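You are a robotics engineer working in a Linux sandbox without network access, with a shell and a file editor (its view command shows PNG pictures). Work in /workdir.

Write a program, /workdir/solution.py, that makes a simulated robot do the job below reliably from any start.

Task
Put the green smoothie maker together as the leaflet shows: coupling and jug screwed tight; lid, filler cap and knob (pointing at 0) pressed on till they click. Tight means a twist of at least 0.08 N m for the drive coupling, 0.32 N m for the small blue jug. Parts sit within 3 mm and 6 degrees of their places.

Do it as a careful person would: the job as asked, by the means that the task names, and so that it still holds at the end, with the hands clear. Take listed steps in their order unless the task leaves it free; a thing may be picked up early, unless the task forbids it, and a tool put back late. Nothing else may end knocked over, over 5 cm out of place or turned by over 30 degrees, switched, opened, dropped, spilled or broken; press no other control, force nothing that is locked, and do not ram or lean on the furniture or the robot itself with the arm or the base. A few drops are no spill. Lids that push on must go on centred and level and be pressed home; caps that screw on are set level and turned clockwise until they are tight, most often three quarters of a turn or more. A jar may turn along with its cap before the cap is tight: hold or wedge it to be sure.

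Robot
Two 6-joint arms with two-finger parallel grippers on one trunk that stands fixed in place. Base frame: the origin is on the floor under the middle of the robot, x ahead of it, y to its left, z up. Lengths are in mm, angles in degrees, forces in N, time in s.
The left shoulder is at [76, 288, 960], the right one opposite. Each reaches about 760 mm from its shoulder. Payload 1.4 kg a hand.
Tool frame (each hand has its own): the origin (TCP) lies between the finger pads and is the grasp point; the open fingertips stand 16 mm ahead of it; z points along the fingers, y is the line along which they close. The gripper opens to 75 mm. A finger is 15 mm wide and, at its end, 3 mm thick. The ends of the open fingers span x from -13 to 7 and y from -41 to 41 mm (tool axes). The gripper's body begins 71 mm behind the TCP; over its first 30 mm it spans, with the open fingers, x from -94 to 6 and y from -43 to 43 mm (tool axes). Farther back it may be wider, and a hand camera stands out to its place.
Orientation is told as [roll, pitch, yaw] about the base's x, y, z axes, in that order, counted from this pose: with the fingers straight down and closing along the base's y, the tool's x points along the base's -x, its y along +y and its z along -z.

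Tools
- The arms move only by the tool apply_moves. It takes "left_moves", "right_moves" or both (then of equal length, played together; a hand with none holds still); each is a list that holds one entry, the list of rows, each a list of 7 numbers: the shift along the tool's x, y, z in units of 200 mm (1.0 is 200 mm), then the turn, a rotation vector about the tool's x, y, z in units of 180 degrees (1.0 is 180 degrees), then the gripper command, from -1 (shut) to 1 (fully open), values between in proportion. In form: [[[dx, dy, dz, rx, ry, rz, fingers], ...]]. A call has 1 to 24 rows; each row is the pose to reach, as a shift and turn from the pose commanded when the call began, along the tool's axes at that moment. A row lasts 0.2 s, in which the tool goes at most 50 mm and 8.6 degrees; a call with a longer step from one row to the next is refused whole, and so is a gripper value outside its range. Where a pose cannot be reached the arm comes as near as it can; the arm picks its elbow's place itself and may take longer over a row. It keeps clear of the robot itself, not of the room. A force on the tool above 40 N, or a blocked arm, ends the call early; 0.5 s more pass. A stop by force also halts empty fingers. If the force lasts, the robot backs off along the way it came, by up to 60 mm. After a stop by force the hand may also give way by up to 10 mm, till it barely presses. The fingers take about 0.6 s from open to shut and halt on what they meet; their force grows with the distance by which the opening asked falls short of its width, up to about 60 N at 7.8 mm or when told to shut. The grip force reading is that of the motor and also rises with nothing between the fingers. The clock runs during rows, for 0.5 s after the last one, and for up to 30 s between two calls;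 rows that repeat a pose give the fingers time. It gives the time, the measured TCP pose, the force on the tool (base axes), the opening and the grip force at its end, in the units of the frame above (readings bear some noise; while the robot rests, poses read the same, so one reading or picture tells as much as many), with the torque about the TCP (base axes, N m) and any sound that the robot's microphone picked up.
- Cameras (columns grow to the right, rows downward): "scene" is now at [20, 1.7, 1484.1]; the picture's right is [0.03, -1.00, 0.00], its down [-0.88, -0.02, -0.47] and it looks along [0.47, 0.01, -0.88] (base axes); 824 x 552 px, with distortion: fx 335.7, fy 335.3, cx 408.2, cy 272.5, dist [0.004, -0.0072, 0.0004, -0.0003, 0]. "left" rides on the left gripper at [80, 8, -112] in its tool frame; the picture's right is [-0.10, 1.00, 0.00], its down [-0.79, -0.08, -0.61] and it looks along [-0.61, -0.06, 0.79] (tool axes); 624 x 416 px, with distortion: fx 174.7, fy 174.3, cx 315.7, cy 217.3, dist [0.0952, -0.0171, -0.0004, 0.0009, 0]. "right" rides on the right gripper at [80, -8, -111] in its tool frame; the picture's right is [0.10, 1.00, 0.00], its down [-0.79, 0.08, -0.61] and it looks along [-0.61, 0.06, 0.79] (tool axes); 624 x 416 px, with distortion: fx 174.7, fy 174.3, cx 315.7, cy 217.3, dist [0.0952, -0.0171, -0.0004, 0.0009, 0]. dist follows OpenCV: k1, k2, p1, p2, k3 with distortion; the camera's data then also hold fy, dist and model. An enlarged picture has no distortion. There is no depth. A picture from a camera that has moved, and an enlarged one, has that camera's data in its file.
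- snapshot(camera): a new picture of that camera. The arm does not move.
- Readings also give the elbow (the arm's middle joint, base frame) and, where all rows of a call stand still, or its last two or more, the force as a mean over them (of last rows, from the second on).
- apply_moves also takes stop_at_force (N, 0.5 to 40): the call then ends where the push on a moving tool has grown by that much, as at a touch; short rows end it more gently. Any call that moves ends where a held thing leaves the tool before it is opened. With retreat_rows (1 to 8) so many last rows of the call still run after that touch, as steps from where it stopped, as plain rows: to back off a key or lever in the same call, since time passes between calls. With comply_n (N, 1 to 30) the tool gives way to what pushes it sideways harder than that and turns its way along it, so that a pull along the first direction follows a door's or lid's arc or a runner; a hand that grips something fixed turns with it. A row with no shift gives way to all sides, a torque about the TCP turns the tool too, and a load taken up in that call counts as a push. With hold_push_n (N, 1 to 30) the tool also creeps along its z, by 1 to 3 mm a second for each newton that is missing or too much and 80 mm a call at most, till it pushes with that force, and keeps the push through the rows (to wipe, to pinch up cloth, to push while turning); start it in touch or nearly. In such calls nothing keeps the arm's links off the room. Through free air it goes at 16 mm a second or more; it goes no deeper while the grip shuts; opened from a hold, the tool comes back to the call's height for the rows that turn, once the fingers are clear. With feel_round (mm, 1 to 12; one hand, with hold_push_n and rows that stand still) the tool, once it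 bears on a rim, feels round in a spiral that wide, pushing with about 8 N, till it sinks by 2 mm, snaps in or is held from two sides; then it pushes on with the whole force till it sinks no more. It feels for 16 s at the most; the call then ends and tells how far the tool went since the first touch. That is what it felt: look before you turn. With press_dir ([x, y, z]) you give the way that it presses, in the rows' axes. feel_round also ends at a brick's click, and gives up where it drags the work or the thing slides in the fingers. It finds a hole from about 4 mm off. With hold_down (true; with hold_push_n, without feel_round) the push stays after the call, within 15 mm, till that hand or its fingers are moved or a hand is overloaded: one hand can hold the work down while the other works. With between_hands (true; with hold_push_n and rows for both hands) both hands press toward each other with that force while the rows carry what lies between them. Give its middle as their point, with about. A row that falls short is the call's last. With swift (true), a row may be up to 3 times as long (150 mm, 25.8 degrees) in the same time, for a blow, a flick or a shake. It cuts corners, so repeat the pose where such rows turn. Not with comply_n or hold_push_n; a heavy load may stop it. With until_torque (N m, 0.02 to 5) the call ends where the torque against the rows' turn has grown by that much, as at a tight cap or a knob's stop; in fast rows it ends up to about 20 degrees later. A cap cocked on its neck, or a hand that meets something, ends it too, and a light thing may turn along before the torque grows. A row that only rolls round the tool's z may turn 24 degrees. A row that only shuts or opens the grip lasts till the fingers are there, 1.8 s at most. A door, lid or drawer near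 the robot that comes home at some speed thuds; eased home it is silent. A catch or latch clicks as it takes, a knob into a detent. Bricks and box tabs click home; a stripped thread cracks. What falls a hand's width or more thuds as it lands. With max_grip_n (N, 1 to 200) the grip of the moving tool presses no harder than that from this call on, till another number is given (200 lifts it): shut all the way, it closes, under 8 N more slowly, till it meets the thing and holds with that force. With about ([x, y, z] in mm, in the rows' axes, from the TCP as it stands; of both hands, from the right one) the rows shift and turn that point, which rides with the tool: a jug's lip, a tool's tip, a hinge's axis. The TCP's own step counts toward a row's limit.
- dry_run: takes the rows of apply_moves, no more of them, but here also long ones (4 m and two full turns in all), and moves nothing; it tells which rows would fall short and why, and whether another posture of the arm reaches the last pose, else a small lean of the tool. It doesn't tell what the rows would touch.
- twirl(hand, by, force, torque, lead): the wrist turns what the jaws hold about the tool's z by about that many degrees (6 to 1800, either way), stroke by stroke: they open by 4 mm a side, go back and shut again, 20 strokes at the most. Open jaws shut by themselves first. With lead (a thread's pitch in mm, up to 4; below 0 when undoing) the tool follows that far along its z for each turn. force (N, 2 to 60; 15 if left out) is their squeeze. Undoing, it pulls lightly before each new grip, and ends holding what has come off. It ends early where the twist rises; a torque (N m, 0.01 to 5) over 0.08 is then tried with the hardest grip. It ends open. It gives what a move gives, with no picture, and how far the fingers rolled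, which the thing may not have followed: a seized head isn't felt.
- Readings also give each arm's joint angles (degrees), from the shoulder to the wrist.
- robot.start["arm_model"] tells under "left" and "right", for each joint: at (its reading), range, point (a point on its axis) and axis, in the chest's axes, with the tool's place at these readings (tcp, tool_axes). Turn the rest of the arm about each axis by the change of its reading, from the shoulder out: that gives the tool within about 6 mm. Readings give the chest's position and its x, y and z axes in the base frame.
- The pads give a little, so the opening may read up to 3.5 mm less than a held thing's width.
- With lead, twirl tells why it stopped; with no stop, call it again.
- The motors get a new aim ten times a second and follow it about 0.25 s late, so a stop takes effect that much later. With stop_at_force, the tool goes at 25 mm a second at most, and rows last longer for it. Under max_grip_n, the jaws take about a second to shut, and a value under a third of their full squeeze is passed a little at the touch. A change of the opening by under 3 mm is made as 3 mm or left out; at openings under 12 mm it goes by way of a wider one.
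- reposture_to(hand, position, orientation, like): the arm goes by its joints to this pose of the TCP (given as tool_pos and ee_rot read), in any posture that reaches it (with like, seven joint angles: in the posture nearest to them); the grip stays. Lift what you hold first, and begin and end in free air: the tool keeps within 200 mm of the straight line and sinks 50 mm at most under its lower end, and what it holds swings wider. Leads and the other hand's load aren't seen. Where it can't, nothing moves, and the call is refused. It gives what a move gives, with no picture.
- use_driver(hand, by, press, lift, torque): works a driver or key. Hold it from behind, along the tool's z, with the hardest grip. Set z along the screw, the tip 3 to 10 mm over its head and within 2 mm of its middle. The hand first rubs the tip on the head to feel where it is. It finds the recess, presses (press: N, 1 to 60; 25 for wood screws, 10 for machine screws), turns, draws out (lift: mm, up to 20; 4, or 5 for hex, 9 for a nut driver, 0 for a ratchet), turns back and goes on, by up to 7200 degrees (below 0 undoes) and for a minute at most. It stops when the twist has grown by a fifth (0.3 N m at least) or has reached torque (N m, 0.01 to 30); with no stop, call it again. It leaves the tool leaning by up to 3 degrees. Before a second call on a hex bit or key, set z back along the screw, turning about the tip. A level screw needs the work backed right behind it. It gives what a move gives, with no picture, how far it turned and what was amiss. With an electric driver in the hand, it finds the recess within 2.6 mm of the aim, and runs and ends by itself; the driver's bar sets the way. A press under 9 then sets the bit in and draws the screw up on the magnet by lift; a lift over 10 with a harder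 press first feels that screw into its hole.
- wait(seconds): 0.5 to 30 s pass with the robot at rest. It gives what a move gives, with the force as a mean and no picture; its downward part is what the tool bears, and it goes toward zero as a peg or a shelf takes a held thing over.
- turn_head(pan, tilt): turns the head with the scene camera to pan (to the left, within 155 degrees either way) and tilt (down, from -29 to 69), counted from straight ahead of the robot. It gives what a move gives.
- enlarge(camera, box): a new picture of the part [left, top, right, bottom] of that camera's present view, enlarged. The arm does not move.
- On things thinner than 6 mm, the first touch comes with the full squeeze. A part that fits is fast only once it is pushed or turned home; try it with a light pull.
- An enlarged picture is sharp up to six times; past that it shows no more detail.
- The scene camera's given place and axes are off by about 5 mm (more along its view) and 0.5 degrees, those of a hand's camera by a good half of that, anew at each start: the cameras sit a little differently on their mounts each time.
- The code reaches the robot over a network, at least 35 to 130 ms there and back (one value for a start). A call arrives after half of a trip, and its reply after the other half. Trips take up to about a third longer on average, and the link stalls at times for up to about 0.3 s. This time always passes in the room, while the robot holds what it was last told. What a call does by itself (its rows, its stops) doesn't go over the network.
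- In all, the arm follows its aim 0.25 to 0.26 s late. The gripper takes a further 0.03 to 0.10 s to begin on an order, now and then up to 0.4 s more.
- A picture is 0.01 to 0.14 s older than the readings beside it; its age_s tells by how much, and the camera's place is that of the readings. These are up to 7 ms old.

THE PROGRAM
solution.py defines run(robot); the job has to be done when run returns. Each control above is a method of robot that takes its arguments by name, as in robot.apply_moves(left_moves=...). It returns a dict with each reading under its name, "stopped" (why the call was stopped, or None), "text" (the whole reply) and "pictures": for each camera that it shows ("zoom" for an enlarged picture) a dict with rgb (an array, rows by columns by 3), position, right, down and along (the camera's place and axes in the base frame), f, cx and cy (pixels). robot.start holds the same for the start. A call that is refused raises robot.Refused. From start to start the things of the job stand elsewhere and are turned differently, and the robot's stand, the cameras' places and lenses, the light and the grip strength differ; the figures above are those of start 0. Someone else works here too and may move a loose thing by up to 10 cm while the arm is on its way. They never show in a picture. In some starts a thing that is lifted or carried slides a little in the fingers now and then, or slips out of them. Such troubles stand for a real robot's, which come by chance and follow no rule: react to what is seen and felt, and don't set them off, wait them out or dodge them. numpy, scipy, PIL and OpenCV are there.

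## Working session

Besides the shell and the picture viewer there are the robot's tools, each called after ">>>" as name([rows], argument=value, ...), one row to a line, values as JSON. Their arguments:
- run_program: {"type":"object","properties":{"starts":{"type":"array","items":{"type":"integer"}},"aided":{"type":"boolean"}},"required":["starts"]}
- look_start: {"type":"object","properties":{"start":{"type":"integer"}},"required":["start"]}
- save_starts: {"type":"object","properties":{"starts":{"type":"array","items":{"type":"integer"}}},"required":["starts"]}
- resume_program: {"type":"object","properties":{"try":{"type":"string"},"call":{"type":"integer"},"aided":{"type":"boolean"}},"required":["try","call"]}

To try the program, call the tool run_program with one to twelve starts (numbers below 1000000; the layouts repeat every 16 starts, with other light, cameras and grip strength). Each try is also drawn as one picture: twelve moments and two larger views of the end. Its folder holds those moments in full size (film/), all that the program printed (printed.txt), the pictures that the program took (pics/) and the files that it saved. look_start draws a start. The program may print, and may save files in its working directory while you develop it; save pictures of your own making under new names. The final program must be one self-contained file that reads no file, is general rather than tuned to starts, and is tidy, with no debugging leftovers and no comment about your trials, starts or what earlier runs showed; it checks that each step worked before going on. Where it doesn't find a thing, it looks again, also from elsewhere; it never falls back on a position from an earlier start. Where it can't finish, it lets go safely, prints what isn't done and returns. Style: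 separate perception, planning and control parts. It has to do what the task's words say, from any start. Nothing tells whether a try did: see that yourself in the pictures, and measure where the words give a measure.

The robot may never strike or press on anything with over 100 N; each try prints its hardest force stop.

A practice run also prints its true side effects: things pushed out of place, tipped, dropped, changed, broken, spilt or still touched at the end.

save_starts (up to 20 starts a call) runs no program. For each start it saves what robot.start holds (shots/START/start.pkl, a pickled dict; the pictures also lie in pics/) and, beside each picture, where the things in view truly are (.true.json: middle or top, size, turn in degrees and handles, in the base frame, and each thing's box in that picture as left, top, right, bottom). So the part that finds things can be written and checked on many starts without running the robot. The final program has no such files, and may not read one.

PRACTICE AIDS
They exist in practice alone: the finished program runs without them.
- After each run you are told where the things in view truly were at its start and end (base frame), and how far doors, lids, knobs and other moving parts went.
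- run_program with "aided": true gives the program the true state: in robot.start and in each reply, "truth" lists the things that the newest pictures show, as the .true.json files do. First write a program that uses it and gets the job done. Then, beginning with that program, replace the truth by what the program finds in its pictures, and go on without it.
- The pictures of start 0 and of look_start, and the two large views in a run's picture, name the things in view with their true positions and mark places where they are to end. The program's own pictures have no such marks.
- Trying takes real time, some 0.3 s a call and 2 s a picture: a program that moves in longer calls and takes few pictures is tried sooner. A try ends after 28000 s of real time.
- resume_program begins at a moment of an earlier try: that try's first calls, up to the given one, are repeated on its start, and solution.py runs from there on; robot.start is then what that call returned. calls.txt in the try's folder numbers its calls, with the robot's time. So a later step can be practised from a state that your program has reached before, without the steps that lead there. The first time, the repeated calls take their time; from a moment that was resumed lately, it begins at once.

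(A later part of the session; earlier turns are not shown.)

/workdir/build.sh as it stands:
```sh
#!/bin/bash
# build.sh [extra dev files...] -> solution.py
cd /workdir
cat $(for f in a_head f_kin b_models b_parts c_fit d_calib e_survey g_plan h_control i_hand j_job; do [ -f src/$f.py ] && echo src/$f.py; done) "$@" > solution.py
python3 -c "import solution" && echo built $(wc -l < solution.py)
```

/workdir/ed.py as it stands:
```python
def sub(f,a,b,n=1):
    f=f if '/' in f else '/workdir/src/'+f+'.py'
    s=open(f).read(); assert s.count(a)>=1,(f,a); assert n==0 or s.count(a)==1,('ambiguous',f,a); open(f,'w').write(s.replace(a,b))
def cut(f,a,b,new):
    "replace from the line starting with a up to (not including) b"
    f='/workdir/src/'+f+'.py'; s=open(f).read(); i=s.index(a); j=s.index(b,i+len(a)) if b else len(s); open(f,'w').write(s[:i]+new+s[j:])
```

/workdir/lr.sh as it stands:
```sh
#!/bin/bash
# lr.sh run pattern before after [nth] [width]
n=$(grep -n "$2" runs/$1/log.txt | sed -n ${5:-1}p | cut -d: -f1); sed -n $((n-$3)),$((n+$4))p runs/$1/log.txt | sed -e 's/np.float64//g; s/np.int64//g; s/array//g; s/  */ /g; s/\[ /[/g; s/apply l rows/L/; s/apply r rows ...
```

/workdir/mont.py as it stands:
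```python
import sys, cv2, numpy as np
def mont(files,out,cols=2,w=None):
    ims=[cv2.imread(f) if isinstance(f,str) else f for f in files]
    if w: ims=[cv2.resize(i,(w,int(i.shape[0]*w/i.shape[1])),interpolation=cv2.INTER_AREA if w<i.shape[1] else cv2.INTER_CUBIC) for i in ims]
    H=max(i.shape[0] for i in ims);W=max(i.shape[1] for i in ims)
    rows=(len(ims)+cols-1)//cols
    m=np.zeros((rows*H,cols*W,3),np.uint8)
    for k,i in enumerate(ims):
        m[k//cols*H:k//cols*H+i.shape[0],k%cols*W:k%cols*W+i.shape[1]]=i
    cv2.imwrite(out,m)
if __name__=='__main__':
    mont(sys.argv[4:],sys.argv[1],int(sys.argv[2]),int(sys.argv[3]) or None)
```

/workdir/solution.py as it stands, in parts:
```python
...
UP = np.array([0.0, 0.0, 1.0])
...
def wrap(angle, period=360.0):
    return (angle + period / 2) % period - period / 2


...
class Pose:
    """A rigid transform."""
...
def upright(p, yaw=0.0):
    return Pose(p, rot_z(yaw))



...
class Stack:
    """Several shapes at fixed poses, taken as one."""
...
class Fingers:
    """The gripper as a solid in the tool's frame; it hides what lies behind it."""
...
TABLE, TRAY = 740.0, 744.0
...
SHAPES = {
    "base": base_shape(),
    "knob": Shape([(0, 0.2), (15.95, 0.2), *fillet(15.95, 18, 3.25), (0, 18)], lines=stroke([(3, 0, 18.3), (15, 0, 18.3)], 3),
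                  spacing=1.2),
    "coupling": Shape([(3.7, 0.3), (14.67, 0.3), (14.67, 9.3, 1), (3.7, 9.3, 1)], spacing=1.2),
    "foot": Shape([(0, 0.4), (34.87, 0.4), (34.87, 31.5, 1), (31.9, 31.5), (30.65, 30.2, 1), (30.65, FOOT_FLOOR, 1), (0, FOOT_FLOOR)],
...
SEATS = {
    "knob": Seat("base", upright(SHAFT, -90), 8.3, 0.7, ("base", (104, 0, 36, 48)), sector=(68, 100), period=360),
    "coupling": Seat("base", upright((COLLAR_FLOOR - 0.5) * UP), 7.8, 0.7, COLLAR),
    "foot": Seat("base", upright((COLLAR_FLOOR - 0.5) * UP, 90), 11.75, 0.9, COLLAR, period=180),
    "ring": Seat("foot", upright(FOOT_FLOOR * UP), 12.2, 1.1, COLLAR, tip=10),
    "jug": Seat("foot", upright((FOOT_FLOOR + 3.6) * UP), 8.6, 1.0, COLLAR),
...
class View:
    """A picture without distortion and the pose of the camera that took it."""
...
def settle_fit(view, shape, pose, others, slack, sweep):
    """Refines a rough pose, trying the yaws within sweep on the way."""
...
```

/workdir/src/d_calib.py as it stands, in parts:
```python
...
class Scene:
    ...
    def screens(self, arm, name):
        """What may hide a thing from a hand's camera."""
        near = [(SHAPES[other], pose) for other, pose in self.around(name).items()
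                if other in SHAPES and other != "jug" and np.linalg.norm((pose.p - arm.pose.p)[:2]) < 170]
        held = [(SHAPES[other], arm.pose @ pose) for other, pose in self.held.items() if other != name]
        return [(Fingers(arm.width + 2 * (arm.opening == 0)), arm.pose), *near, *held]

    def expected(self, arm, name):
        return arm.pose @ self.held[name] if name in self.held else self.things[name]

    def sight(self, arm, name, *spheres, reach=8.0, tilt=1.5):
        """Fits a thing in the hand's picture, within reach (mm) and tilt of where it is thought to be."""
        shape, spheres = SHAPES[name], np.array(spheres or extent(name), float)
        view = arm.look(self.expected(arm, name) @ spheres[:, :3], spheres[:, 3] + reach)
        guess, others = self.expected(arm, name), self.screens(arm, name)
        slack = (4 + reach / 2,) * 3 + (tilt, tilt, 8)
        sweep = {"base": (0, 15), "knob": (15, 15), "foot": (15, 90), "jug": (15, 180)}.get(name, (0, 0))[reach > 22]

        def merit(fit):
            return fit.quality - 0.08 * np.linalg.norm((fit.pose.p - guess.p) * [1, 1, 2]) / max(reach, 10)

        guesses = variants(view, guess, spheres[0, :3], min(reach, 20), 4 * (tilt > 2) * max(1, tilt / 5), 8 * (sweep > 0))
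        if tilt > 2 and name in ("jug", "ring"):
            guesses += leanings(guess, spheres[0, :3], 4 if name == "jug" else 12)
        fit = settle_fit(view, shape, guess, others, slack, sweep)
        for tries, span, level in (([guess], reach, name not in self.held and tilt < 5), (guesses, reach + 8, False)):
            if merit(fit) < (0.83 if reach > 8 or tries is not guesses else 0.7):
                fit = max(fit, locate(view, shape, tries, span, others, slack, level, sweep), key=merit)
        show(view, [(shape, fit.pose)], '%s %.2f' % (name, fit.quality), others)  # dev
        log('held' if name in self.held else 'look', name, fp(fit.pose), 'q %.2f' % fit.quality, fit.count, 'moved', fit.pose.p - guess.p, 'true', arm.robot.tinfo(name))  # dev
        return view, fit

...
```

```bash
cd /workdir; cat src/i_hand.py; cat harness.py dev_run.py
```

```text
# =============================================================================
# Control: what a hand does with the things
# =============================================================================

# A thread is near its end where it resists with the first torque (N m), and at its stop where it resists with the second.
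# Both lie well above what is asked, as the joints' friction is in them.
THREADS = {"coupling": (0.22, 0.36), "jug": (0.45, 0.8)}


class Hand:
    """Takes, carries, sets in, turns and presses parts with one arm, checking by its camera."""

    VANTAGES = ((0, 35, 70, 95), (0, 15, 120, 110), (40, 30, 40, 75), (-40, 30, 40, 75), (0, 55, 0, 80))
    LOOKOUTS = ((285, 190, 935, -10), (360, 340, 960, 5), (420, 90, 1000, 10), (520, 300, 980, 25))

    def __init__(self, robot, name, scene):
        self.arm, self.scene = Arm(robot, name), scene
        self.planner = Planner(self.arm.calibration)
        self.mount_known = self.calibrated = False
        self.part = self.home = self.grasp = None

    @property
    def part_pose(self):
        return self.arm.pose @ self.scene.held[self.part]

    @property
    def spheres(self):
        spheres = hand_spheres(max(self.arm.opening, self.arm.width), self.arm.side)
        return np.vstack([spheres, part_spheres(self.part, self.scene.held[self.part])]) if self.part else spheres

    def travel(self, pose):
        self.arm.move(*self.planner.route(self.arm.pose, pose, self.spheres, self.scene.around()), pose)

    def park(self):
        pose = Pose([230, 430 * self.arm.side, 1000], tool_axes(0, 0))
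        if self.arm.pose.gap(pose)[0] > 30:
            self.travel(pose)

    # ---- looking ----

    def inspect(self, name, *spheres, **options):
        return self.scene.inspect(self.arm, name, *spheres, **options)

    def locate(self, name, **options):
        """Finds a thing anew; the coupling on its shaft is found by the collar round it."""
        if name != "coupling" or name not in self.scene.mounted:
            return self.inspect(name, **options)
        self.inspect(*COLLAR, **options)
        return self.scene.things[name]

    def calibrate(self, vantages=VANTAGES):
        """Looks at the fingers and, from several sides, at the base to learn where the hand truly is."""
        calibration = self.arm.calibration
        calibration.add_landmark(self.scene.things["base"])
        self.arm.opening, hits, misses = 75, 0, 0
        for vantage in vantages:
            pose = self.planner.vantage(self.scene.things["base"] @ (COLLAR_TOP * UP), *vantage, self.scene.around())
            if pose is None:
                continue
            self.travel(pose)
            if not self.mount_known:
                self.mount_known = calibration.fit_mount(self.arm.look(self.arm.pose.p, 48), self.arm.width)
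            rough = len(calibration.sightings) < 2
            view, fit = self.scene.sight(self.arm, "base", reach=40 if rough else 16 if hits else 25, tilt=5 if rough else 3)
            if fit.quality > 0.75:
                calibration.note(view, fit)
                self.scene.update("base", calibration.landmark())
            hits, misses = hits + (fit.quality > 0.75), misses + (fit.quality <= 0.75)
            if misses > 1:
                break
        self.calibrated = len(calibration.sightings) > 2
        if misses > 1 or not (hits and self.calibrated):
            raise Trouble("the base is not where it was")

    def search(self, name):
        """Looks for a thing on the worktop from several places; tells whether it was found."""
        known = {other: pose for other, pose in self.scene.around(name).items() if other in SHAPES}
        self.arm.opening = 75
        for x, y, z, lean in self.LOOKOUTS:
            lookout = Pose([x, y * self.arm.side, z], tool_axes(0, lean))
            if self.planner.margin(lookout) > 3 and room(self.spheres, [lookout], self.scene.around())[0] > 20:
                self.travel(lookout)
                pose = find(self.arm, self.arm.glance(), name, self.scene.shape(name, whole=True), known)
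                if pose:
                    self.scene.discover(name, pose, lanes(self.arm, name, pose))
                    return True
        return False

    def examine(self, name, where_it_is):
        """Looks at a part on its seat, first from where the hand is if so asked, then from two sides.

        For each look it gives whether the host was seen and the part's pose as seen from the seat, or None.
        """
        shape, watch = SHAPES[name], SEATS[name].watch
        for swing in (None, 0, 35)[not where_it_is:]:
            if swing is not None:
                pose = self.planner.vantage(self.scene.seat(name) @ (shape.height * UP), swing, 25, 30 + 1.5 * shape.radius,
                                            45 + 0.1 * shape.height, self.scene.around())
                if pose is None:
                    continue
                self.arm.opening = 75
                self.travel(pose)
            _, host = self.scene.sight(self.arm, *watch, reach=10 if swing is None else 22)
            if host.quality >= 0.7:
                self.scene.update(watch[0], host.pose)
            _, fit = self.scene.sight(self.arm, name, reach=6 if swing is None else 10, tilt=4)
            found = self.scene.seat(name).inv @ fit.pose if fit.quality >= self.scene.SURE else None
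            log('examine', name, fp(found), self.arm.robot.tinfo(name), self.arm.robot.tinfo('base'))  # dev
            yield host.quality >= 0.7, found

    # ---- taking and letting go ----

    def approach(self, name, grasp):
        """Brings the open hand over a thing and looks; tells whether it lies as it was thought to."""
        grip, expected = GRIPS[name], self.scene.things[name]
        self.arm.opening = grip.opening
        pose = grip.pose(expected, *grasp).raised(top_of(name) - grip.height + 14)
        self.travel(pose if name in self.scene.mounted and name != "base" else pose @ Pose((0, 0, -18)))
        try:
            found = self.locate(name, reach=25, tilt=max(2.0, expected.tilt))
        except Trouble:
            self.scene.lose(name)
            raise
        return expected.gap(found)[0] < 12 and (name not in MARKED or abs(wrap(expected.yaw - found.yaw)) < 6)

    def seize(self, name, plan):
        """Grips a thing. plan gives a grasp and an aim, or None; the aim is handed on, or None if there was no plan."""
        for _ in range(3):
            choice = plan()
            if choice is None:
                return None
            if self.approach(name, choice[0]):
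                break
        self.grip(name, choice[0])
        return choice[1]

    def grip(self, name, grasp):
        """Lowers the open fingers round a thing that they are over and shuts them."""
        grip, tilt = GRIPS[name], 1.5 + (self.scene.things[name].tilt > 3) * 2.5
        hover = grip.pose(self.scene.things[name], *grasp).raised(top_of(name) - grip.height + 6)
        if hover.gap(self.arm.pose)[0] > 10:
            self.arm.move(hover)
            self.locate(name, tilt=tilt)
        pose = grip.pose(self.scene.things[name], *grasp)
        if self.planner.margin(pose) < -1:
            raise Trouble(f"the {name} is out of reach")
        self.arm.move(pose.raised(3), step=7)
        self.arm.settle(pose.p)
        high = self.arm.pose.p[2] - pose.p[2]
        if name == "ring" and high > 2:
            # The inner finger stands on one of the rails that the ring lies on.
            log('rail', self.arm.pose.p - pose.p)  # dev
            pose = pose.shifted(3.5 * grasp[2] * heading(grasp[0] + 90))
            self.arm.settle(pose.raised(high + 0.5).p)
            self.arm.settle(pose.p)
        log('reach', name, self.arm.pose.p - pose.p)  # dev
        if self.arm.pose.gap(pose)[0] > 6:
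            raise Trouble(f"the fingers do not get down to the {name}")
        self.arm.set_opening(0, max_grip_n=grip.force)
        if self.arm.width < 20 and not grip.wall:
            self.scene.lose(name)
            raise Trouble(f"the fingers have missed the {name}")
        self.home = self.locate(name, tilt=2 * tilt)
        self.part, self.grasp = name, grasp
        self.scene.held[name] = self.arm.pose.inv @ self.home

    def take(self, name, plan):
        """Lifts a loose part as planned, see seize."""
        aim = self.seize(name, plan)
        if aim is not None:
            self.arm.bear_weight(self.scene.held[name] @ (top_of(name) / 2 * UP), GRIPS[name].weight)
            self.arm.move(self.arm.pose.raised(25), step=10)
            self.check_hold()
        return aim

    def check_hold(self):
        """Finds where the part sits in the fingers; it may have slid in them or out of them."""
        for reach, tilt in ((8, 3), (16, 10)):
            _, fit = self.scene.sight(self.arm, self.part, reach=reach, tilt=tilt)
            if fit.quality >= self.scene.SURE:
                self.scene.held[self.part] = self.arm.pose.inv @ fit.pose
                return
        raise Trouble(f"the {self.part} has slipped")

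    def lower(self):
        """Lets the held part down until it rests."""
        self.arm.dip(self.part_pose.p, 18)
        self.arm.bear_weight()

    def put_down(self, place):
        pose = place @ self.scene.held[self.part].inv
        self.travel(pose.raised(20))
        self.arm.move(pose.raised(3), step=6)
        self.lower()
        self.scene.things[self.part] = place
        if place is not self.home:
            self.scene.lanes[self.part] = []
        self.let_go()

    def let_go(self, sweep=None):
        """Opens the fingers and draws them up off the part, after sweeping over it by that way if one is given."""
        name, grip = self.part, GRIPS[self.part]
        self.scene.things[name] = upright(self.scene.things[name].p, self.part_pose.yaw)
        self.forget_part()
        self.arm.relax()
        self.arm.set_opening(grip.opening)
        if sweep is not None:
            self.arm.move(self.arm.pose.shifted(sweep), step=3)
        self.arm.move(self.arm.pose.raised(top_of(name) - grip.height + 12), step=10)

    def forget_part(self):
        del self.scene.held[self.part]
        self.part = None
        self.arm.bear_weight()

    def put_back(self):
        """Sets a loose part down where it came from; one that has caught on its seat stays there."""
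        if self.part is None or self.part in self.scene.mounted:
            return
        if self.arm.emptied:
            self.scene.dropped(self.part, self.part_pose)
            return self.forget_part()
        start = self.arm.pose
        self.arm.move(start.raised(16), step=5)
        if self.arm.pose.p[2] - start.p[2] < 7 and self.planner.margin(start.raised(16)) > 0:
            self.arm.move(start, step=5)
            self.scene.things[self.part] = self.part_pose
            self.scene.mounted.append(self.part)
        else:
            self.put_down(self.home)

    def release(self):
        """Opens the hand, whatever state it is in, and lifts it clear."""
        if self.part:
            return self.let_go()
        if self.arm.opening == 0:
            self.arm.set_opening(max(24, self.arm.width + 14))
        if room(self.spheres, [self.arm.pose], self.scene.around())[0] < 3:
            self.arm.move(self.arm.pose.raised(25), step=10)

    def pull(self, place):
        """Slides the base over the table to that pose by its collar, or by the foot that stands in the collar."""
        name = "foot" if "foot" in self.scene.mounted else "base"
        change = place @ self.scene.things["base"].inv
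        if self.seize(name, lambda: self.planner.drag(name, self.scene, change)) is not None:
            base = self.scene.things["base"]
            self.arm.move(change @ self.arm.pose, load=[*9 * unit(place.p - base.p), 0, 0, 0], step=10, turn=3)
            self.scene.update("base", upright(base.p + (self.part_pose.p - self.home.p) * [1, 1, 0],
                                              base.yaw + wrap(self.part_pose.yaw - self.home.yaw)))
            self.let_go()

    # ---- setting in ----

    def gauge(self, seat, keyed=False):
        """How far the held part is from its seat (x, y, z, yaw), by a picture of the host."""
        spec = SEATS[self.part]
        self.inspect(*spec.watch, reach=6)
        seat, part = self.scene.things[spec.host] @ seat, self.part_pose
        report(self, seat, 'gauge')  # dev
        return np.append(part.p - seat.p, wrap(part.yaw - seat.yaw) * keyed)

    def set_in(self, turn):
        """Carries the held part over its seat and steers it in."""
        name, spec = self.part, SEATS[self.part]
        seat = spec.pose @ upright((0, 0, 0), turn)
        far = unit(self.scene.held[name].inv.p * [-1, -1, 0])
        if spec.tip:
            seat = seat @ Pose().turned(spec.tip * np.cross(UP, far), SHAPES[name].radius * far).shifted(-1.5 * far)

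        def over(rise):
            return (self.scene.things[spec.host] @ seat).raised(spec.entry + rise) @ self.scene.held[name].inv

        clear = max(22.0, TABLE + COLLAR_TOP + 16 - self.scene.seat(name).p[2] - spec.entry)
        for rise in (clear, 22, 22):
            self.travel(over(rise))
            self.inspect(*spec.watch, reach=20)
            self.check_hold()
            if self.planner.margin(over(8)) < -1:
                raise Trouble(f"the seat of the {name} is out of reach")
            if self.arm.pose.gap(over(22))[0] < 12:
                break
        self.arm.move(over(8), step=8)
        self.steer(seat)
        if spec.tip:
            inward = self.part_pose.R @ far * [1, 1, 0]
            self.arm.nudge(self.arm.change_for(self.part_pose.p, 3 * inward), 2)
            self.arm.dip(self.part_pose.p, self.gauge(seat)[2] - 4.5)
        else:
            self.lower()
        self.scene.mount(name, turn)
        self.grasp = (bearing(self.arm.pose.R[:, 1]) - 90, *self.grasp[1:])
        if spec.tip:
            self.let_go(sweep=10 * inward)

    def steer(self, seat):
        """Lines the part up over its seat and lowers it until it has entered, aiming a little differently after each miss."""
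        spec = SEATS[self.part]
        for count in range(14):
            if self.gauge(seat)[2] < spec.entry - 1.5:
                return
            aside = 0.55 * spec.play * np.sqrt(count) * heading(180 + 137.5 * count) * [1.3, 0.8, 0]
            aside = rot_z(bearing(self.arm.pose.R[:, 1]) - 90) @ aside
            mouth = (self.scene.things[spec.host] @ seat @ upright((0, 0, 0), 1.2 * np.sin(2 * count))).shifted(spec.entry * UP + aside)
            self.line_up(mouth, spec)
            self.arm.dip(self.part_pose.p, self.part_pose.p[2] - mouth.p[2] + 3.5)
            self.check_hold()
        raise Trouble(f"the {self.part} does not go in")

    def line_up(self, mouth, spec):
        """Hovers with the held part and sets the wrist so that the shoulder alone will take it to the mouth of its seat."""
        for _ in range(12):
            part = self.part_pose
            askew = wrap(mouth.yaw - part.yaw) * bool(spec.period)
            step = [*(mouth.p - part.p), askew][:3 + (abs(askew) > 0.7)]
            change, rates = self.arm.change_for(part.p, step), self.arm.rates(part.p)
            high = -change[SHOULDER] * rates[2, SHOULDER]
            wrong = np.linalg.norm(change * rates[:2], axis=0) > spec.play / 2
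            wrong[ROLL], wrong[SHOULDER] = len(step) > 3, high > 7
            log('line', np.round(change * np.linalg.norm(rates[:2], axis=0), 2)[3:], 'high %.1f' % high, wrong[1:] * 1)  # dev
            if not wrong.any() or step[2] > 1.5:
                break
            wrong[SHOULDER] |= high < 1.5
            change[SHOULDER] = (3.5 - high) / rates[2, SHOULDER]
            self.arm.nudge(0.8 * change * wrong)

    def tuck_in(self, name):
        """Pushes a ring that hangs on the rim of its seat against the other side, from within, so that it drops in."""
        low = unit(self.scene.things[name].R[:, 2] * [1, 1, 0])
        offset = (self.scene.things[name].p - self.scene.seat(name).p) * [1, 1, 0]
        grasp, fingers = self.planner.tuck(name, self.scene, bearing(low)), Grip(0, 0)
        self.arm.opening = GRIPS[name].opening
        self.travel(fingers.pose(self.scene.seat(name), *grasp).raised(40))
        self.inspect(*SEATS[name].watch, reach=20)
        self.arm.set_opening(0, max_grip_n=GRIPS[name].force)
        middle = fingers.pose(self.scene.seat(name), *grasp)
        within = middle.shifted(offset + 6 * low).raised(5)
        self.arm.move(within, step=8)
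        self.arm.settle(within.p)
        self.arm.dip(self.arm.pose.p, 12)
        floor = middle.raised(self.arm.pose.p[2] - middle.p[2])
        log('tuck', grasp, low, offset, self.arm.pose.p - middle.p, self.arm.robot.tinfo(name))  # dev
        self.arm.move(floor.shifted(23 * low), step=3, load=[*(2 * low - 1.5 * UP), 0, 0, 0])
        log('tuck end', self.arm.pose.p - middle.p, self.arm.robot.tinfo(name))  # dev
        self.arm.move(floor.shifted(10 * low).raised(3), floor.raised(35), step=7)

    # ---- fastening ----

    def take_hold(self, name, angle):
        """Grips a part on its seat, unless it is in the hand, so that it can be turned toward that angle."""
        if self.part is None:
            self.seize(name, lambda: (self.planner.stroke(name, self.scene, angle), angle))

    def leaning(self, pose, force):
        """The load that leans on the held part, through its axis as far as the grip allows."""
        axis = (pose @ self.scene.held[self.part]).p
        return pushing(pose, axis + (pose.p - axis) * (0.5 if GRIPS[self.part].wall else 0.0), force)

    def press(self):
        """Presses the held part harder and harder until it clicks."""
        heard, rest = self.arm.clicks, self.arm.pose
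        with suppress(Blocked):
            for force in range(8, 50, 4):
                self.arm.move(self.arm.pose.raised(-1), load=self.leaning(self.arm.pose, force))
                log('press', force, fp(self.part_pose), self.arm.robot.tinfo(self.part), self.arm.robot.tinfo('base'))  # dev
                if self.arm.clicks > heard or self.arm.force[2] > 34:
                    break
        if self.arm.clicks > heard:
            self.scene.fastened.add(self.part)
        self.arm.move(rest)

    def twist(self, angle):
        """Turns the held part on its seat as far toward that angle as the arm can; tells how far that is."""
        free = abs(self.planner.free_way(self.part, self.scene, self.grasp, angle)) + 3
        angle = np.clip(angle, -free, free)
        self.turn_about(self.arm.pose, self.part_pose.p, 0, angle, 1.0)
        self.grasp = (self.grasp[0] + angle, *self.grasp[1:])
        return angle

    def turn_about(self, start, axis, begin, end, push):
        poses = [start.turned(a * UP, axis) for a in np.linspace(begin, end, int(abs(end - begin) / 3) + 2)[1:]]
        self.arm.move(*poses, load=self.leaning(poses[-1], push))

    def resistance(self, axis):
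        """The torque (N m) against a clockwise turn about an upright axis."""
        return self.arm.torque[2] + np.cross(self.arm.pose.p - axis, self.arm.force)[2] / 1000

    def screw(self):
        """Turns the held part clockwise for one stroke; gives the angle at which it stopped, or infinity if it ran free.

        Where the fingers or the base give way first, a firm resistance over four steps counts as a stop too.
        """
        start, axis, (firm, hard) = self.arm.pose, self.part_pose.p, THREADS[self.part]
        stroke = -self.planner.free_way(self.part, self.scene, self.grasp, -120)
        turned, torque, resisted = 0.0, firm, 0
        while turned < stroke:
            step = min(stroke - turned, 3.0 if torque > 0.7 * firm else 8.0)
            self.turn_about(start, axis, -turned, -turned - step, 2.0)
            turned, torque = turned + step, self.resistance(axis)
            if torque > hard:
                self.arm.rest()
                torque = self.resistance(axis)
            resisted = resisted + 1 if torque > firm else max(0, resisted - 1)
            log('turn %.0f' % turned, 'hand %.1f' % rot_vector(self.arm.pose.R @ start.R.T)[2], 'T %.2f' % torque, resisted, self.part_pose.p - axis, self.arm.robot.tinfo(self.part)[-30:], 'base %.0f' % self.arm.robot.true('base').yaw if self.arm.robot.true('base') else '')  # dev
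            if torque > hard or resisted == 4:
                return turned
        return np.inf


# ---- development harness ----
import pickle, time, os, sys, traceback
np.set_printoptions(precision=1, suppress=True, linewidth=200)
KEY = dict(knob='knob', coupling='coupling', ring='ring', foot='foot', base='base', cap='cap', lid='lid', jug='blue')
def true_pose(tr, n):
    t = [t for t in tr if KEY[n] in t['name']]
    if not t: return None
    t = t[0]; p = np.array(t['centre']); p[2] = t['foot_top_z'][0]
    if n == 'base': return upright(p, t['yaw'] - 90) @ Pose([-35.5, 0, 0])
    if n == 'jug': return upright(p, t['yaw'] + 180) @ Pose([-21.5, 0, 0])
    if n == 'knob': return upright(p, t['yaw'] + 180)
    return upright(p, t['yaw'])
LOG = [None]
def log(*a):
    if LOG[0] is None: LOG[0] = open('log.txt', 'w')
    print(*a, file=LOG[0], flush=True)
def fp(P):
    return 'None' if P is None else '%s yaw %.1f tilt %.1f' % (P.p, P.yaw, P.tilt)
SKIP = ('time', 'left_', 'right_', 'chest', 'head', 'left j', 'right j', 'truth', 'stops so far')
class Logged:
    def __init__(s, robot, n=0):
        s.r = robot; s.start = robot.start; s.Refused = robot.Refused; s.n = n; s.truth = {}; s.note(robot.start); s.t = robot.start['time']
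    def note(s, r):
        for t in r.get('truth') or []:
            s.truth[t['name']] = t
    def true(s, n): return true_pose(list(s.truth.values()), n)
    def tinfo(s, n):
        t = [t for t in s.truth.values() if KEY[n] in t['name']]
        return '%s %s tilt %s' % (n, fp(s.true(n))[:-9], t[0]['tilt']) if t else n + ' ?'
    def __getattr__(s, name):
        f = getattr(s.r, name)
        def call(**kw):
            s.n += 1
            r = f(**kw); s.note(r); s.t = r.get('time', s.t)
            if name in ('enlarge', 'snapshot', 'dry_run'): return r
            hands = [h for h in ('left', 'right') if h + '_moves' in kw or kw.get('hand') == h]
            o = {k: (np.round(v, 2).tolist() if isinstance(v, list) else v) for k, v in kw.items() if not k.endswith('_moves')}
            extra = [l for l in r['text'].split('\n') if l.strip() and not l.startswith(SKIP)]
            log('  #%d t%.1f %s %s' % (s.n, s.t, name[:5], o or ''), *['%s rows %d p%s F%s T%s w%.1f/%.0f' % (h[0], len(kw.get(h + '_moves', [[]])[0]), np.array(r[h + '_tool_pos']), np.array(r[h + '_wrist_force']), r[h + '_torque'], r[h + '_grip_width'], r[h + '_gripper_force']) for h in hands], ' | '.join(extra)[:260])
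            return r
        return call
NPIC = [0]
def show(view, items, tag, others=(), flip=True):
    im = ((view.rgb[..., ::-1] / 255.) ** .7 * 255).astype(np.uint8).copy()
    for sh, pose in items:
        p, t = visible_edges(view, sh, pose, others)
        for u in view.project(pose @ p):
            if abs(u).max() < 5000: cv2.circle(im, tuple(np.round(u * 16).astype(int)), 12, (255, 0, 255), -1, cv2.LINE_AA, 4)
    if flip: im = cv2.rotate(im, cv2.ROTATE_180)
    NPIC[0] += 1; cv2.putText(im, '%d %s' % (NPIC[0], tag), (4, 16), 0, .55, (0, 255, 255), 1)
    os.makedirs('dbg', exist_ok=True)
    nm = lambda sh: next((k for k in SHAPES if SHAPES[k] is sh), getattr(sh, 'half', 0) * 2)
    pickle.dump(dict(f=view.f, c=view.centre, png=cv2.imencode('.png', view.rgb)[1], cam=(view.pose.p, view.pose.R), items=[(nm(a), b.p, b.R) for a, b in items], others=[(nm(a), b.p, b.R) for a, b in others]), open('dbg/%03d_%s.pkl' % (NPIC[0], tag.split()[0]), 'wb'))
    cv2.imwrite('dbg/%03d_%s.jpg' % (NPIC[0], tag.split()[0]), im)

def report(H, seat, tag):
    name = H.part; P = H.part_pose; p = Pose(P.p - seat.p, P.R @ seat.R.T); sp = SEATS[name]; rb = H.arm.robot
    t, h = rb.true(name), rb.true(sp.host)
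    log(tag, name, 'est', fp(p), '| true', None if t is None or h is None else t.p - (h @ sp.pose).p, rb.tinfo(name)[-18:])

def run(robot):
    Job(Logged(robot)).run()
```

```bash
cd /workdir; ls runs/035_start173/dbg | sed -n '265,295p' | tr '\n' ' '; python3 mont.py /tmp/m.png 3 520 runs/035_start173/dbg/13[5-9]*.jpg runs/035_start173/dbg/14[0-3]*.jpg; grep -n "gauge jug\|^line\|TROUBLE\|^look base" runs/035_start173/log.txt | awk -F: '$1>0' | grep -n "" | sed -n '1,1p' >/dev/null; ./lr.sh 035_start173 "gauge jug" 12 40 1 200
```

```text
133_jug.jpg 133_jug.pkl 134_jug.jpg 134_jug.pkl 135_jug.jpg 135_jug.pkl 136_jug.jpg 136_jug.pkl 137_base.jpg 137_base.pkl 138_base.jpg 138_base.pkl 139_jug.jpg 139_jug.pkl 140_base.jpg 140_base.pkl 141_base.jpg 141_base.pkl 142_jug.jpg 142_jug.pkl 143_base.jpg 143_base.pkl 144_jug.jpg 144_jug.pkl 145_base.jpg 145_base.pkl 146_jug.jpg 146_jug.pkl 147_base.jpg 147_base.pkl 148_base.jpg look jug [612.4 -256.5 743.9] yaw -93.3 tilt 0.3 q 0.76 544 moved [-0.9 0.8 1. ] true jug [609.9 -254.6 744. ] yaw -95.0 tilt 0
 #574 t620.1 R 3 p[604.5 -204.6 908.5] F[0.8 0.3 -2.4] w3.7/54 
held jug [611.5 -256.6 766.4] yaw -93.3 tilt 0.5 q 0.77 544 moved [-0. 0.3 -0.2] true jug [608.9 -254.6 765. ] yaw -95.0 tilt 0
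 #576 t625.9 R 24 p[477.3 46.6 1035.7] F[1.5 1.6 -1.6] w3.7/54 
look base [522.2 16.2 741.3] yaw -178.4 tilt 0.3 q 0.59 107 moved [5.4 3.3 1.9] true base [515.5 13.2 740. ] yaw -178.0 tilt 0
 #578 t628.0 R 3 p[477.2 46.8 1035.6] F[-0.6 0. -2. ] w3.7/54 
look base [528.9 19.9 740.8] yaw -178.6 tilt 4.7 q 0.73 103 moved [12.1 7. 1.3] true base [515.5 13.2 740. ] yaw -178.0 tilt 0
held jug [516. 15.8 893.4] yaw -57.3 tilt 1.0 q 0.75 546 moved [0.1 0.5 -0.2] true jug [509.9 12.4 890. ] yaw -59.0 tilt 1
 #581 t631.9 R 3 p[474. 44.9 1012.6] F[2.5 1.8 -1.6] w3.7/54 
look base [527.9 19. 741.5] yaw -179.0 tilt 4.7 q 0.62 71 moved [-1. -0.9 0.7] true base [515.5 13.2 740. ] yaw -178.0 tilt 0
 #583 t633.7 R 3 p[473.7 44.8 1012.1] F[1.3 1.3 -1.3] w3.7/54 
look base [525.5 20.8 733.1] yaw -178.8 tilt 0.8 q 0.80 55 moved [-3.5 0.9 -7.7] true base [515.5 13.2 740. ] yaw -178.0 tilt 0
gauge jug est [-6.2 -3.8 23.7] yaw 0.0 tilt 4.5 | true [-6.1 -0.6 10. ] ] yaw -59.0 tilt 4
line [-10.8 -1.1 0. ] high 19.8 [1 0 1 1 0]
 #585 t635.5 R 1 p[478.8 46.3 1005.5] F[-2.2 -2.1 -2.3] w3.7/54 
line [-4.9 -0.4 0. ] high 10.3 [1 0 1 0 0]
 #586 t636.3 R 1 p[481.1 48.2 1005.1] F[-0.8 -0.8 -1. ] w3.7/54 
line [-0.4 0.2 0. ] high 8.2 [1 0 0 0 0]
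 #587 t637.1 R 1 p[482.9 48.2 1004.8] F[-3.5 -3.9 -1.9] w3.7/54 
line [1.7 0.6 0. ] high 7.1 [1 0 1 1 0]
 #588 t637.8 R 1 p[482.6 48.5 1004.8] F[-1.9 -0.7 1.8] w3.7/54 
line [1.9 0.1 0. ] high 7.0 [1 0 1 0 0]
 #589 t638.6 R 1 p[482.6 48.5 1004.8] F[-1.5 0. 1.8] w3.7/54 
line [1.9 0.7 0. ] high 7.0 [1 0 1 1 0]
 #590 t639.4 R 1 p[482.1 49.1 1004.5] F[-0.8 -0.8 1.3] w3.7/54 
line [2. 1. 0.] high 6.7 [0 0 1 1 0]
 #591 t640.1 R 1 p[482.2 48.9 1004.7] F[-0.4 -0.3 0.4] w3.7/54 
line [1.9 0.4 0. ] high 6.9 [0 0 1 0 0]
 #592 t640.9 R 1 p[482.1 49.1 1004.6] F[-1.5 -1.6 -0.3] w3.7/54 
line [2. 1. 0.] high 6.8 [0 0 1 1 0]
 #593 t641.6 R 1 p[482.1 49. 1004.7] F[0.4 0.2 2. ] w3.7/54 
line [1.9 -0.1 0. ] high 6.9 [0 0 1 0 0]
 #594 t642.4 R 1 p[482.1 49. 1004.5] F[-0.6 -0.5 0. ] w3.7/54 
line [1.9 0.4 0. ] high 6.7 [0 0 1 0 0]
 #595 t643.2 R 1 p[481.9 49.1 1004.7] F[0.3 -0.1 2.2] w3.7/54 
line [1.8 0.5 0. ] high 7.0 [0 0 1 0 0]
 #596 t644.0 R 1 p[482. 49. 1004.4] F[-1.1 -1.4 0.2] w3.7/54 
 #597 t645.1 R 3 p[481.8 49.6 1004. ] F[-1.3 -1.9 3. ] w3.7/54 
 #598 t645.9 R 1 p[482.1 49.3 1003.8] F[-2.9 -2.2 3.8] w3.7/54 
 #599 t646.6 R 1 p[482.2 49.3 1003.8] F[-1.4 -2.1 3.3] w3.7/54 
held jug [529.4 21.4 863.9] yaw -58.1 tilt 4.9 q 0.78 546 moved [0.4 -0.3 0.2] true jug [518.9 17.4 859. ] yaw -59.0 tilt 5
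look base [526.5 22.6 727.5] yaw -179.4 tilt 1.0 q 0.84 61 moved [1.1 1.8 -5.6] true base [515.5 13.2 740. ] yaw -178.0 tilt 0
gauge jug est [2.5 -0.1 21.4] yaw 0.4 tilt 5.1 | true [2.9 2.4 4. ] ] yaw -59.0 tilt 5
line [-0.8 1.4 0. ] high 13.0 [1 0 1 1 0]
 #602 t648.3 R 1 p[483.4 50.7 1005.4] F[-0.5 0.3 -1.5] w3.7/54 
line [1.8 0.5 0. ] high 13.5 [1 0 1 0 0]
 #603 t649.0 R 1 p[482.7 51.6 1005. ] F[-2.8 -1.6 0.8] w3.7/54 
line [1.4 -2.3 0. ] high 13.8 [1 0 1 1 0]
 #604 t649.8 R 1 p[484.1 50.1 1004.8] F[-1.3 -1. 3.4] w3.7/54 
line [1.4 0.1 0. ] high 13.2 [1 0 1 0 0]
 #605 t650.5 R 1 p[484.2 50.4 1004.4] F[-3.3 -1.9 5.1] w3.7/54 
line [1.6 -0.3 0. ] high 12.7 [1 0 1 0 0]
 #606 t651.3 R 1 p[484. 50.9 1003.7] F[-5.1 -2.6 5.9] w3.7/54 
```

View /tmp/m.png

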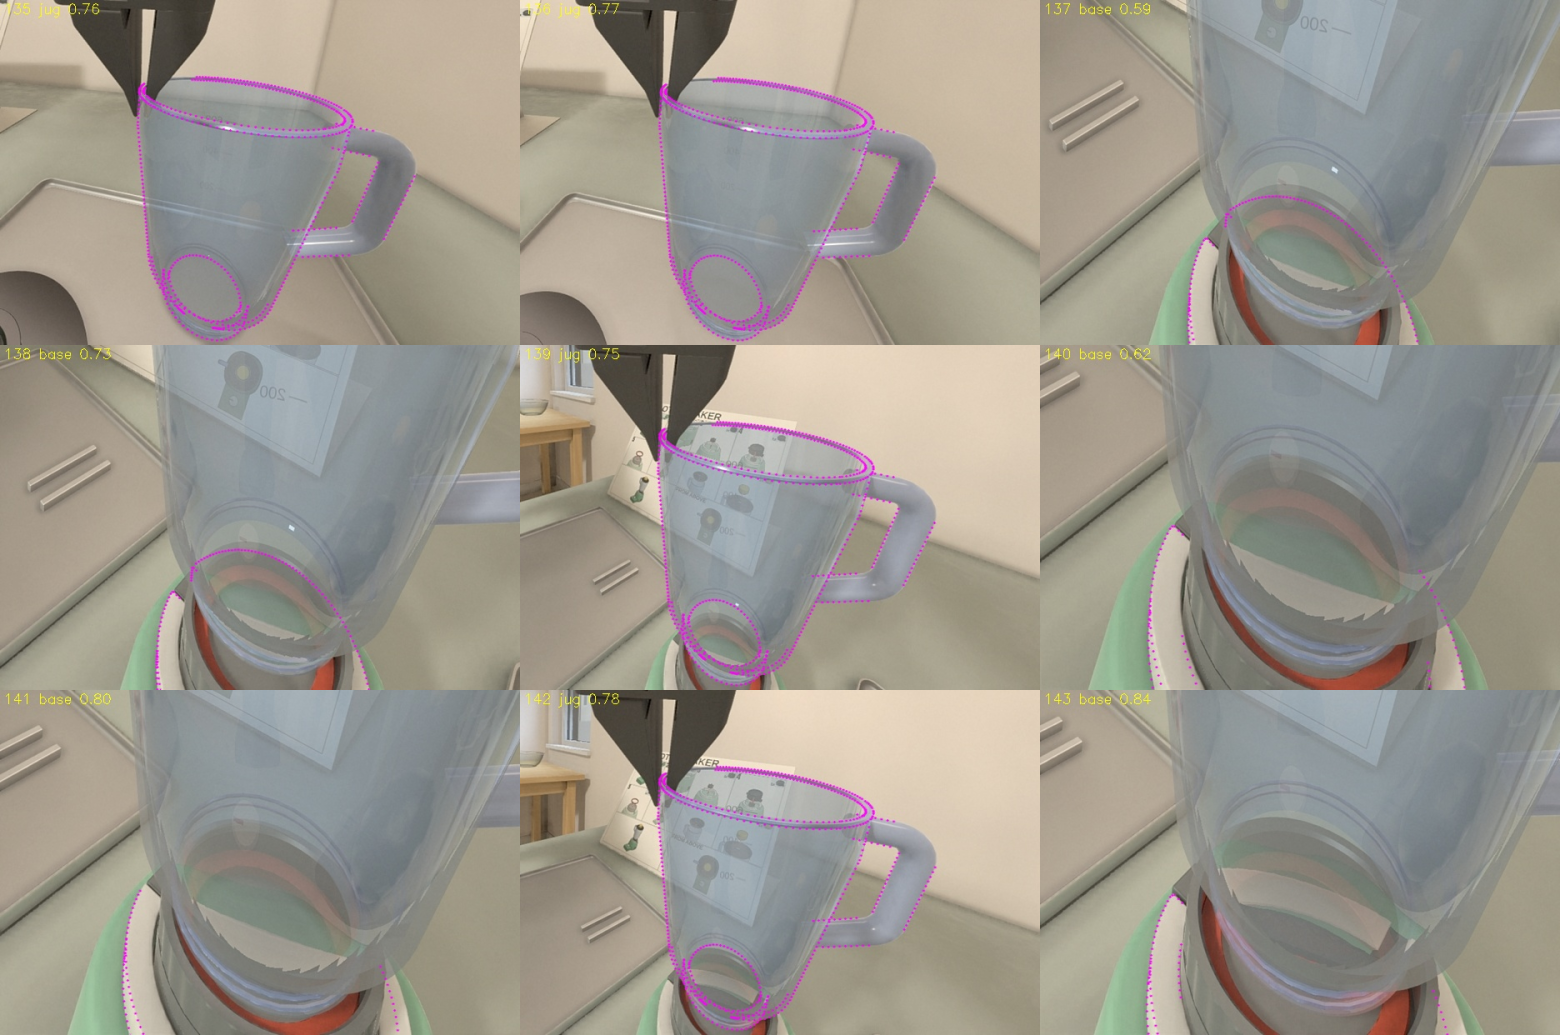

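```bash
cd /workdir; ./build.sh harness.py dev_run.py; cat t59.py | head -40; cat > t65.py <<'E'
import sys, glob, pickle, cv2, numpy as np
import solution as S
from solution import *
def load(f):
    d = pickle.load(open(f,'rb'))
    v = View(dict(f=d['f'], cx=d['c'][0], cy=d['c'][1], rgb=cv2.imdecode(d['png'],1)), Pose(*d['cam']))
    sh = lambda n: SHAPES[n] if isinstance(n,str) else Fingers(n)
    return v, [(n, Pose(p,R)) for n,p,R in d['items']], [(n, sh(n), Pose(p,R)) for n,p,R in d['others']]
for run in sys.argv[1:]:
    fs = sorted(glob.glob('runs/%s/dbg/*_base.pkl' % run))
    prev = None; B = C = None
    for f in fs:
        v, items, others = load(f)
        names = [n for n,_,_ in others]
        if 'jug' in names and prev is not None:
            if B is None: B = C = prev
            oth = [(s,p) for n,s,p in others]
            lev = lambda P: upright([*P.p[:2], TABLE], P.yaw)
            b = settle_fit(v, SHAPES['base'], lev(B), oth, (7,7,3,1,1,8), 0); B = b.pose
            foot = [p for n,s,p in others if n=='foot'][0]
            turn = round(wrap(foot.yaw - prev.yaw - 90)/180)*180
            fp_ = SEATS['foot'].pose @ upright((0,0,0), turn)
            st = Stack([(SHAPES['base'], Pose()), (SHAPES['foot'], fp_), (SHAPES['ring'], fp_ @ SEATS['ring'].pose)])
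            oth2 = [(s,p) for n,s,p in others if n not in ('foot','ring','coupling')]
            c = settle_fit(v, st, lev(C), oth2, (7,7,3,1,1,8), 0); C = c.pose
            top = lambda P: '%s t%.1f' % (P @ (124*UP), P.tilt)
            print(f[-12:-9], top(items[0][1]), '| B', top(B), '%.2f %d' % (b.quality, b.count), '| C', top(C), '%.2f %d' % (c.quality, c.count))
        prev = items[0][1]
    print()
E
python3 t65.py 035_start173 035_start168 035_start171 035_start160
```

```text
built 2299
from solution import *
import glob,json,re,sys
def load(f):
    j=json.load(open(f[:-3]+'json')); j['rgb']=cv2.imread(f)[...,::-1]; return j
def scene_at(d,which):
    S=Scene(); L=open(d+'/log.txt').read().split('\n'); idx=[i for i,l in enumerate(L) if 'turn_' in l]
    for i in idx[:which+1]:
        for l in L[i+1:]:
            if l.startswith('lanes'): continue
            if not l.startswith('find'): break
            nm=l.split()[1]; p=np.array([float(x) for x in re.findall(r'\[(.*?)\]',l)[1].split()]); q=float(l.split(' q ')[1].split()[0]); yaw=float(l.split('yaw')[1].split()[0])
            if q>0.7 or q>.45 and nm=='jug':
                S.discover(nm,upright(p,yaw),[])
                if nm=='base': pb=p
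    num=lambda f:int(os.path.basename(f).split('_')[0])
    fs=sorted([f for f in glob.glob(d+'/pics/*_scene.png') if num(f)],key=num); k=num(fs[which])
    f=min([f for f in glob.glob(d+'/pics/*_zoom.png') if num(f)>k],key=num); v=View(load(f))
    v.pose=v.pose.shifted(S.things['base'].p-pb)
    S.worktop=Worktop(v,S.things['base']); return S,v
if __name__=='__main__':
    ims=[]
    for w in (2,4):
        S,v=scene_at('runs/031_start147',w)
        for n in ('knob','coupling','foot','ring'): S.mount(n)
        sp=free_spots('jug',S); print(SHAPES['jug'].radius,sp[:,:2].tolist())
        im=v.rgb[...,::-1].copy(); im[S.worktop.cluttered>0]=(im[S.worktop.cluttered>0]*.5+[120,0,120]).astype(np.uint8)
        for u in v.project(np.array(S.places)).astype(int): cv2.circle(im,tuple(u),2,(0,255,255),-1)
        if len(sp):
            for u in v.project(sp).astype(int): cv2.circle(im,tuple(u),1,(0,255,0),-1)
        ims.append(cv2.resize(im[150:520,150:700],None,fx=1.4,fy=1.4))
    cv2.imwrite('/tmp/m.png',np.hstack(ims))
137 [521.5  16.4 865.3] t0.3 | B [521.5  16.3 865.4] t0.2 0.59 104 | C [518.   13.3 863.5] t0.1 0.36 456
138 [519.7  15.4 864.4] t4.7 | B [521.7  16.4 865.1] t0.1 0.62 106 | C [517.8  13.2 863.4] t0.2 0.38 452
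140 [518.9  14.2 865.1] t4.7 | B [520.9  15.4 865.4] t0.2 0.63 69 | C [520.9  15.2 866. ] t0.6 0.61 564
141 [526.1  19.  857.1] t0.8 | B [520.9  15.4 865.4] t0.2 0.60 72 | C [520.9  15.2 865.9] t0.6 0.63 567
143 [527.   20.4 851.5] t1.0 | B [519.7  15.  863.4] t0.1 0.72 68 | C [520.4  16.6 863.7] t0.4 0.49 500
145 [524.9  19.9 850.2] t0.9 | B [521.5  17.5 864.6] t0.2 0.39 107 | C [518.7  17.  862.1] t0.5 0.50 446
147 [523.   18.1 850.3] t1.0 | B [519.3  15.5 863.7] t0.1 0.50 97 | C [519.   16.5 862.5] t0.1 0.35 451
148 [527.4  21.1 844.9] t3.0 | B [519.   15.2 864.2] t0.1 0.57 97 | C [519.3  16.5 862.3] t0.1 0.40 449
157 [521.1  15.1 864.8] t0.2 | B [521.1  15.1 864.8] t0.1 0.71 111 | C [521.7  16.9 864.9] t0.3 0.58 665
159 [520.5  15.1 864.6] t0.3 | B [520.6  15.  864.6] t0.2 0.92 142 | C [521.2  16.7 864.8] t0.4 0.53 705
161 [520.4  15.  863.8] t0.3 | B [520.4  15.  863.8] t0.2 0.92 161 | C [520.9  15.5 865.3] t0.5 0.51 723

106 [526.7   4.2 864.3] t0.4 | B [522.4  -0.  864.2] t0.1 0.56 75 | C [522.   -0.5 866.7] t0.2 0.36 544
108 [527.    3.9 863.9] t0.4 | B [527.1   3.8 864. ] t0.1 0.69 76 | C [522.3  -0.6 865.4] t0.2 0.30 551
110 [526.7   3.4 863.9] t0.5 | B [526.8   3.3 864. ] t0.2 0.75 87 | C [522.4   0.1 864. ] t0.6 0.33 578

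135 [517.3 -68.2 865.3] t0.6 | B [511.5 -76.9 864.4] t0.1 0.33 264 | C [512.4 -75.5 864.4] t0.1 0.33 868
137 [516.  -67.8 864.9] t0.5 | B [509.3 -76.  864.3] t0.1 0.37 192 | C [510.9 -74.7 863.2] t0.1 0.30 802
139 [515.7 -68.  864.4] t0.5 | B [507.6 -75.6 863.8] t0.1 0.36 184 | C [509.5 -73.9 865.7] t0.3 0.30 800

226 [460.7  -5.7 864.9] t0.4 | B [460.7  -5.7 864.9] t0.4 0.86 411 | C [461.3  -5.1 865. ] t0.5 0.69 1011
228 [460.4  -5.5 866.2] t0.6 | B [460.5  -5.5 866. ] t0.5 0.86 306 | C [460.5  -5.5 866.1] t0.5 0.52 898
230 [459.9  -5.5 864.8] t0.5 | B [460.   -5.5 864.8] t0.4 0.87 297 | C [460.   -5.5 864.9] t0.4 0.53 895
```

```bash
cd /workdir; python3 - <<'E'
from ed import *
sub('d_calib', '''        guess, others = self.expected(arm, name), self.screens(arm, name)
        slack = (4 + reach / 2,) * 3 + (tilt, tilt, 8)
''', '''        guess, others = self.expected(arm, name), self.screens(arm, name)
        slack = [4 + reach / 2] * 3 + [tilt, tilt, 8]
        if name == "base":
            guess, slack[2] = upright([*guess.p[:2], np.clip(guess.p[2], TABLE - 3, TABLE + 3)], guess.yaw), 2 * tilt
''')
E
./build.sh harness.py dev_run.py; cp -r src src_v8
```

```text
built 2301
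```

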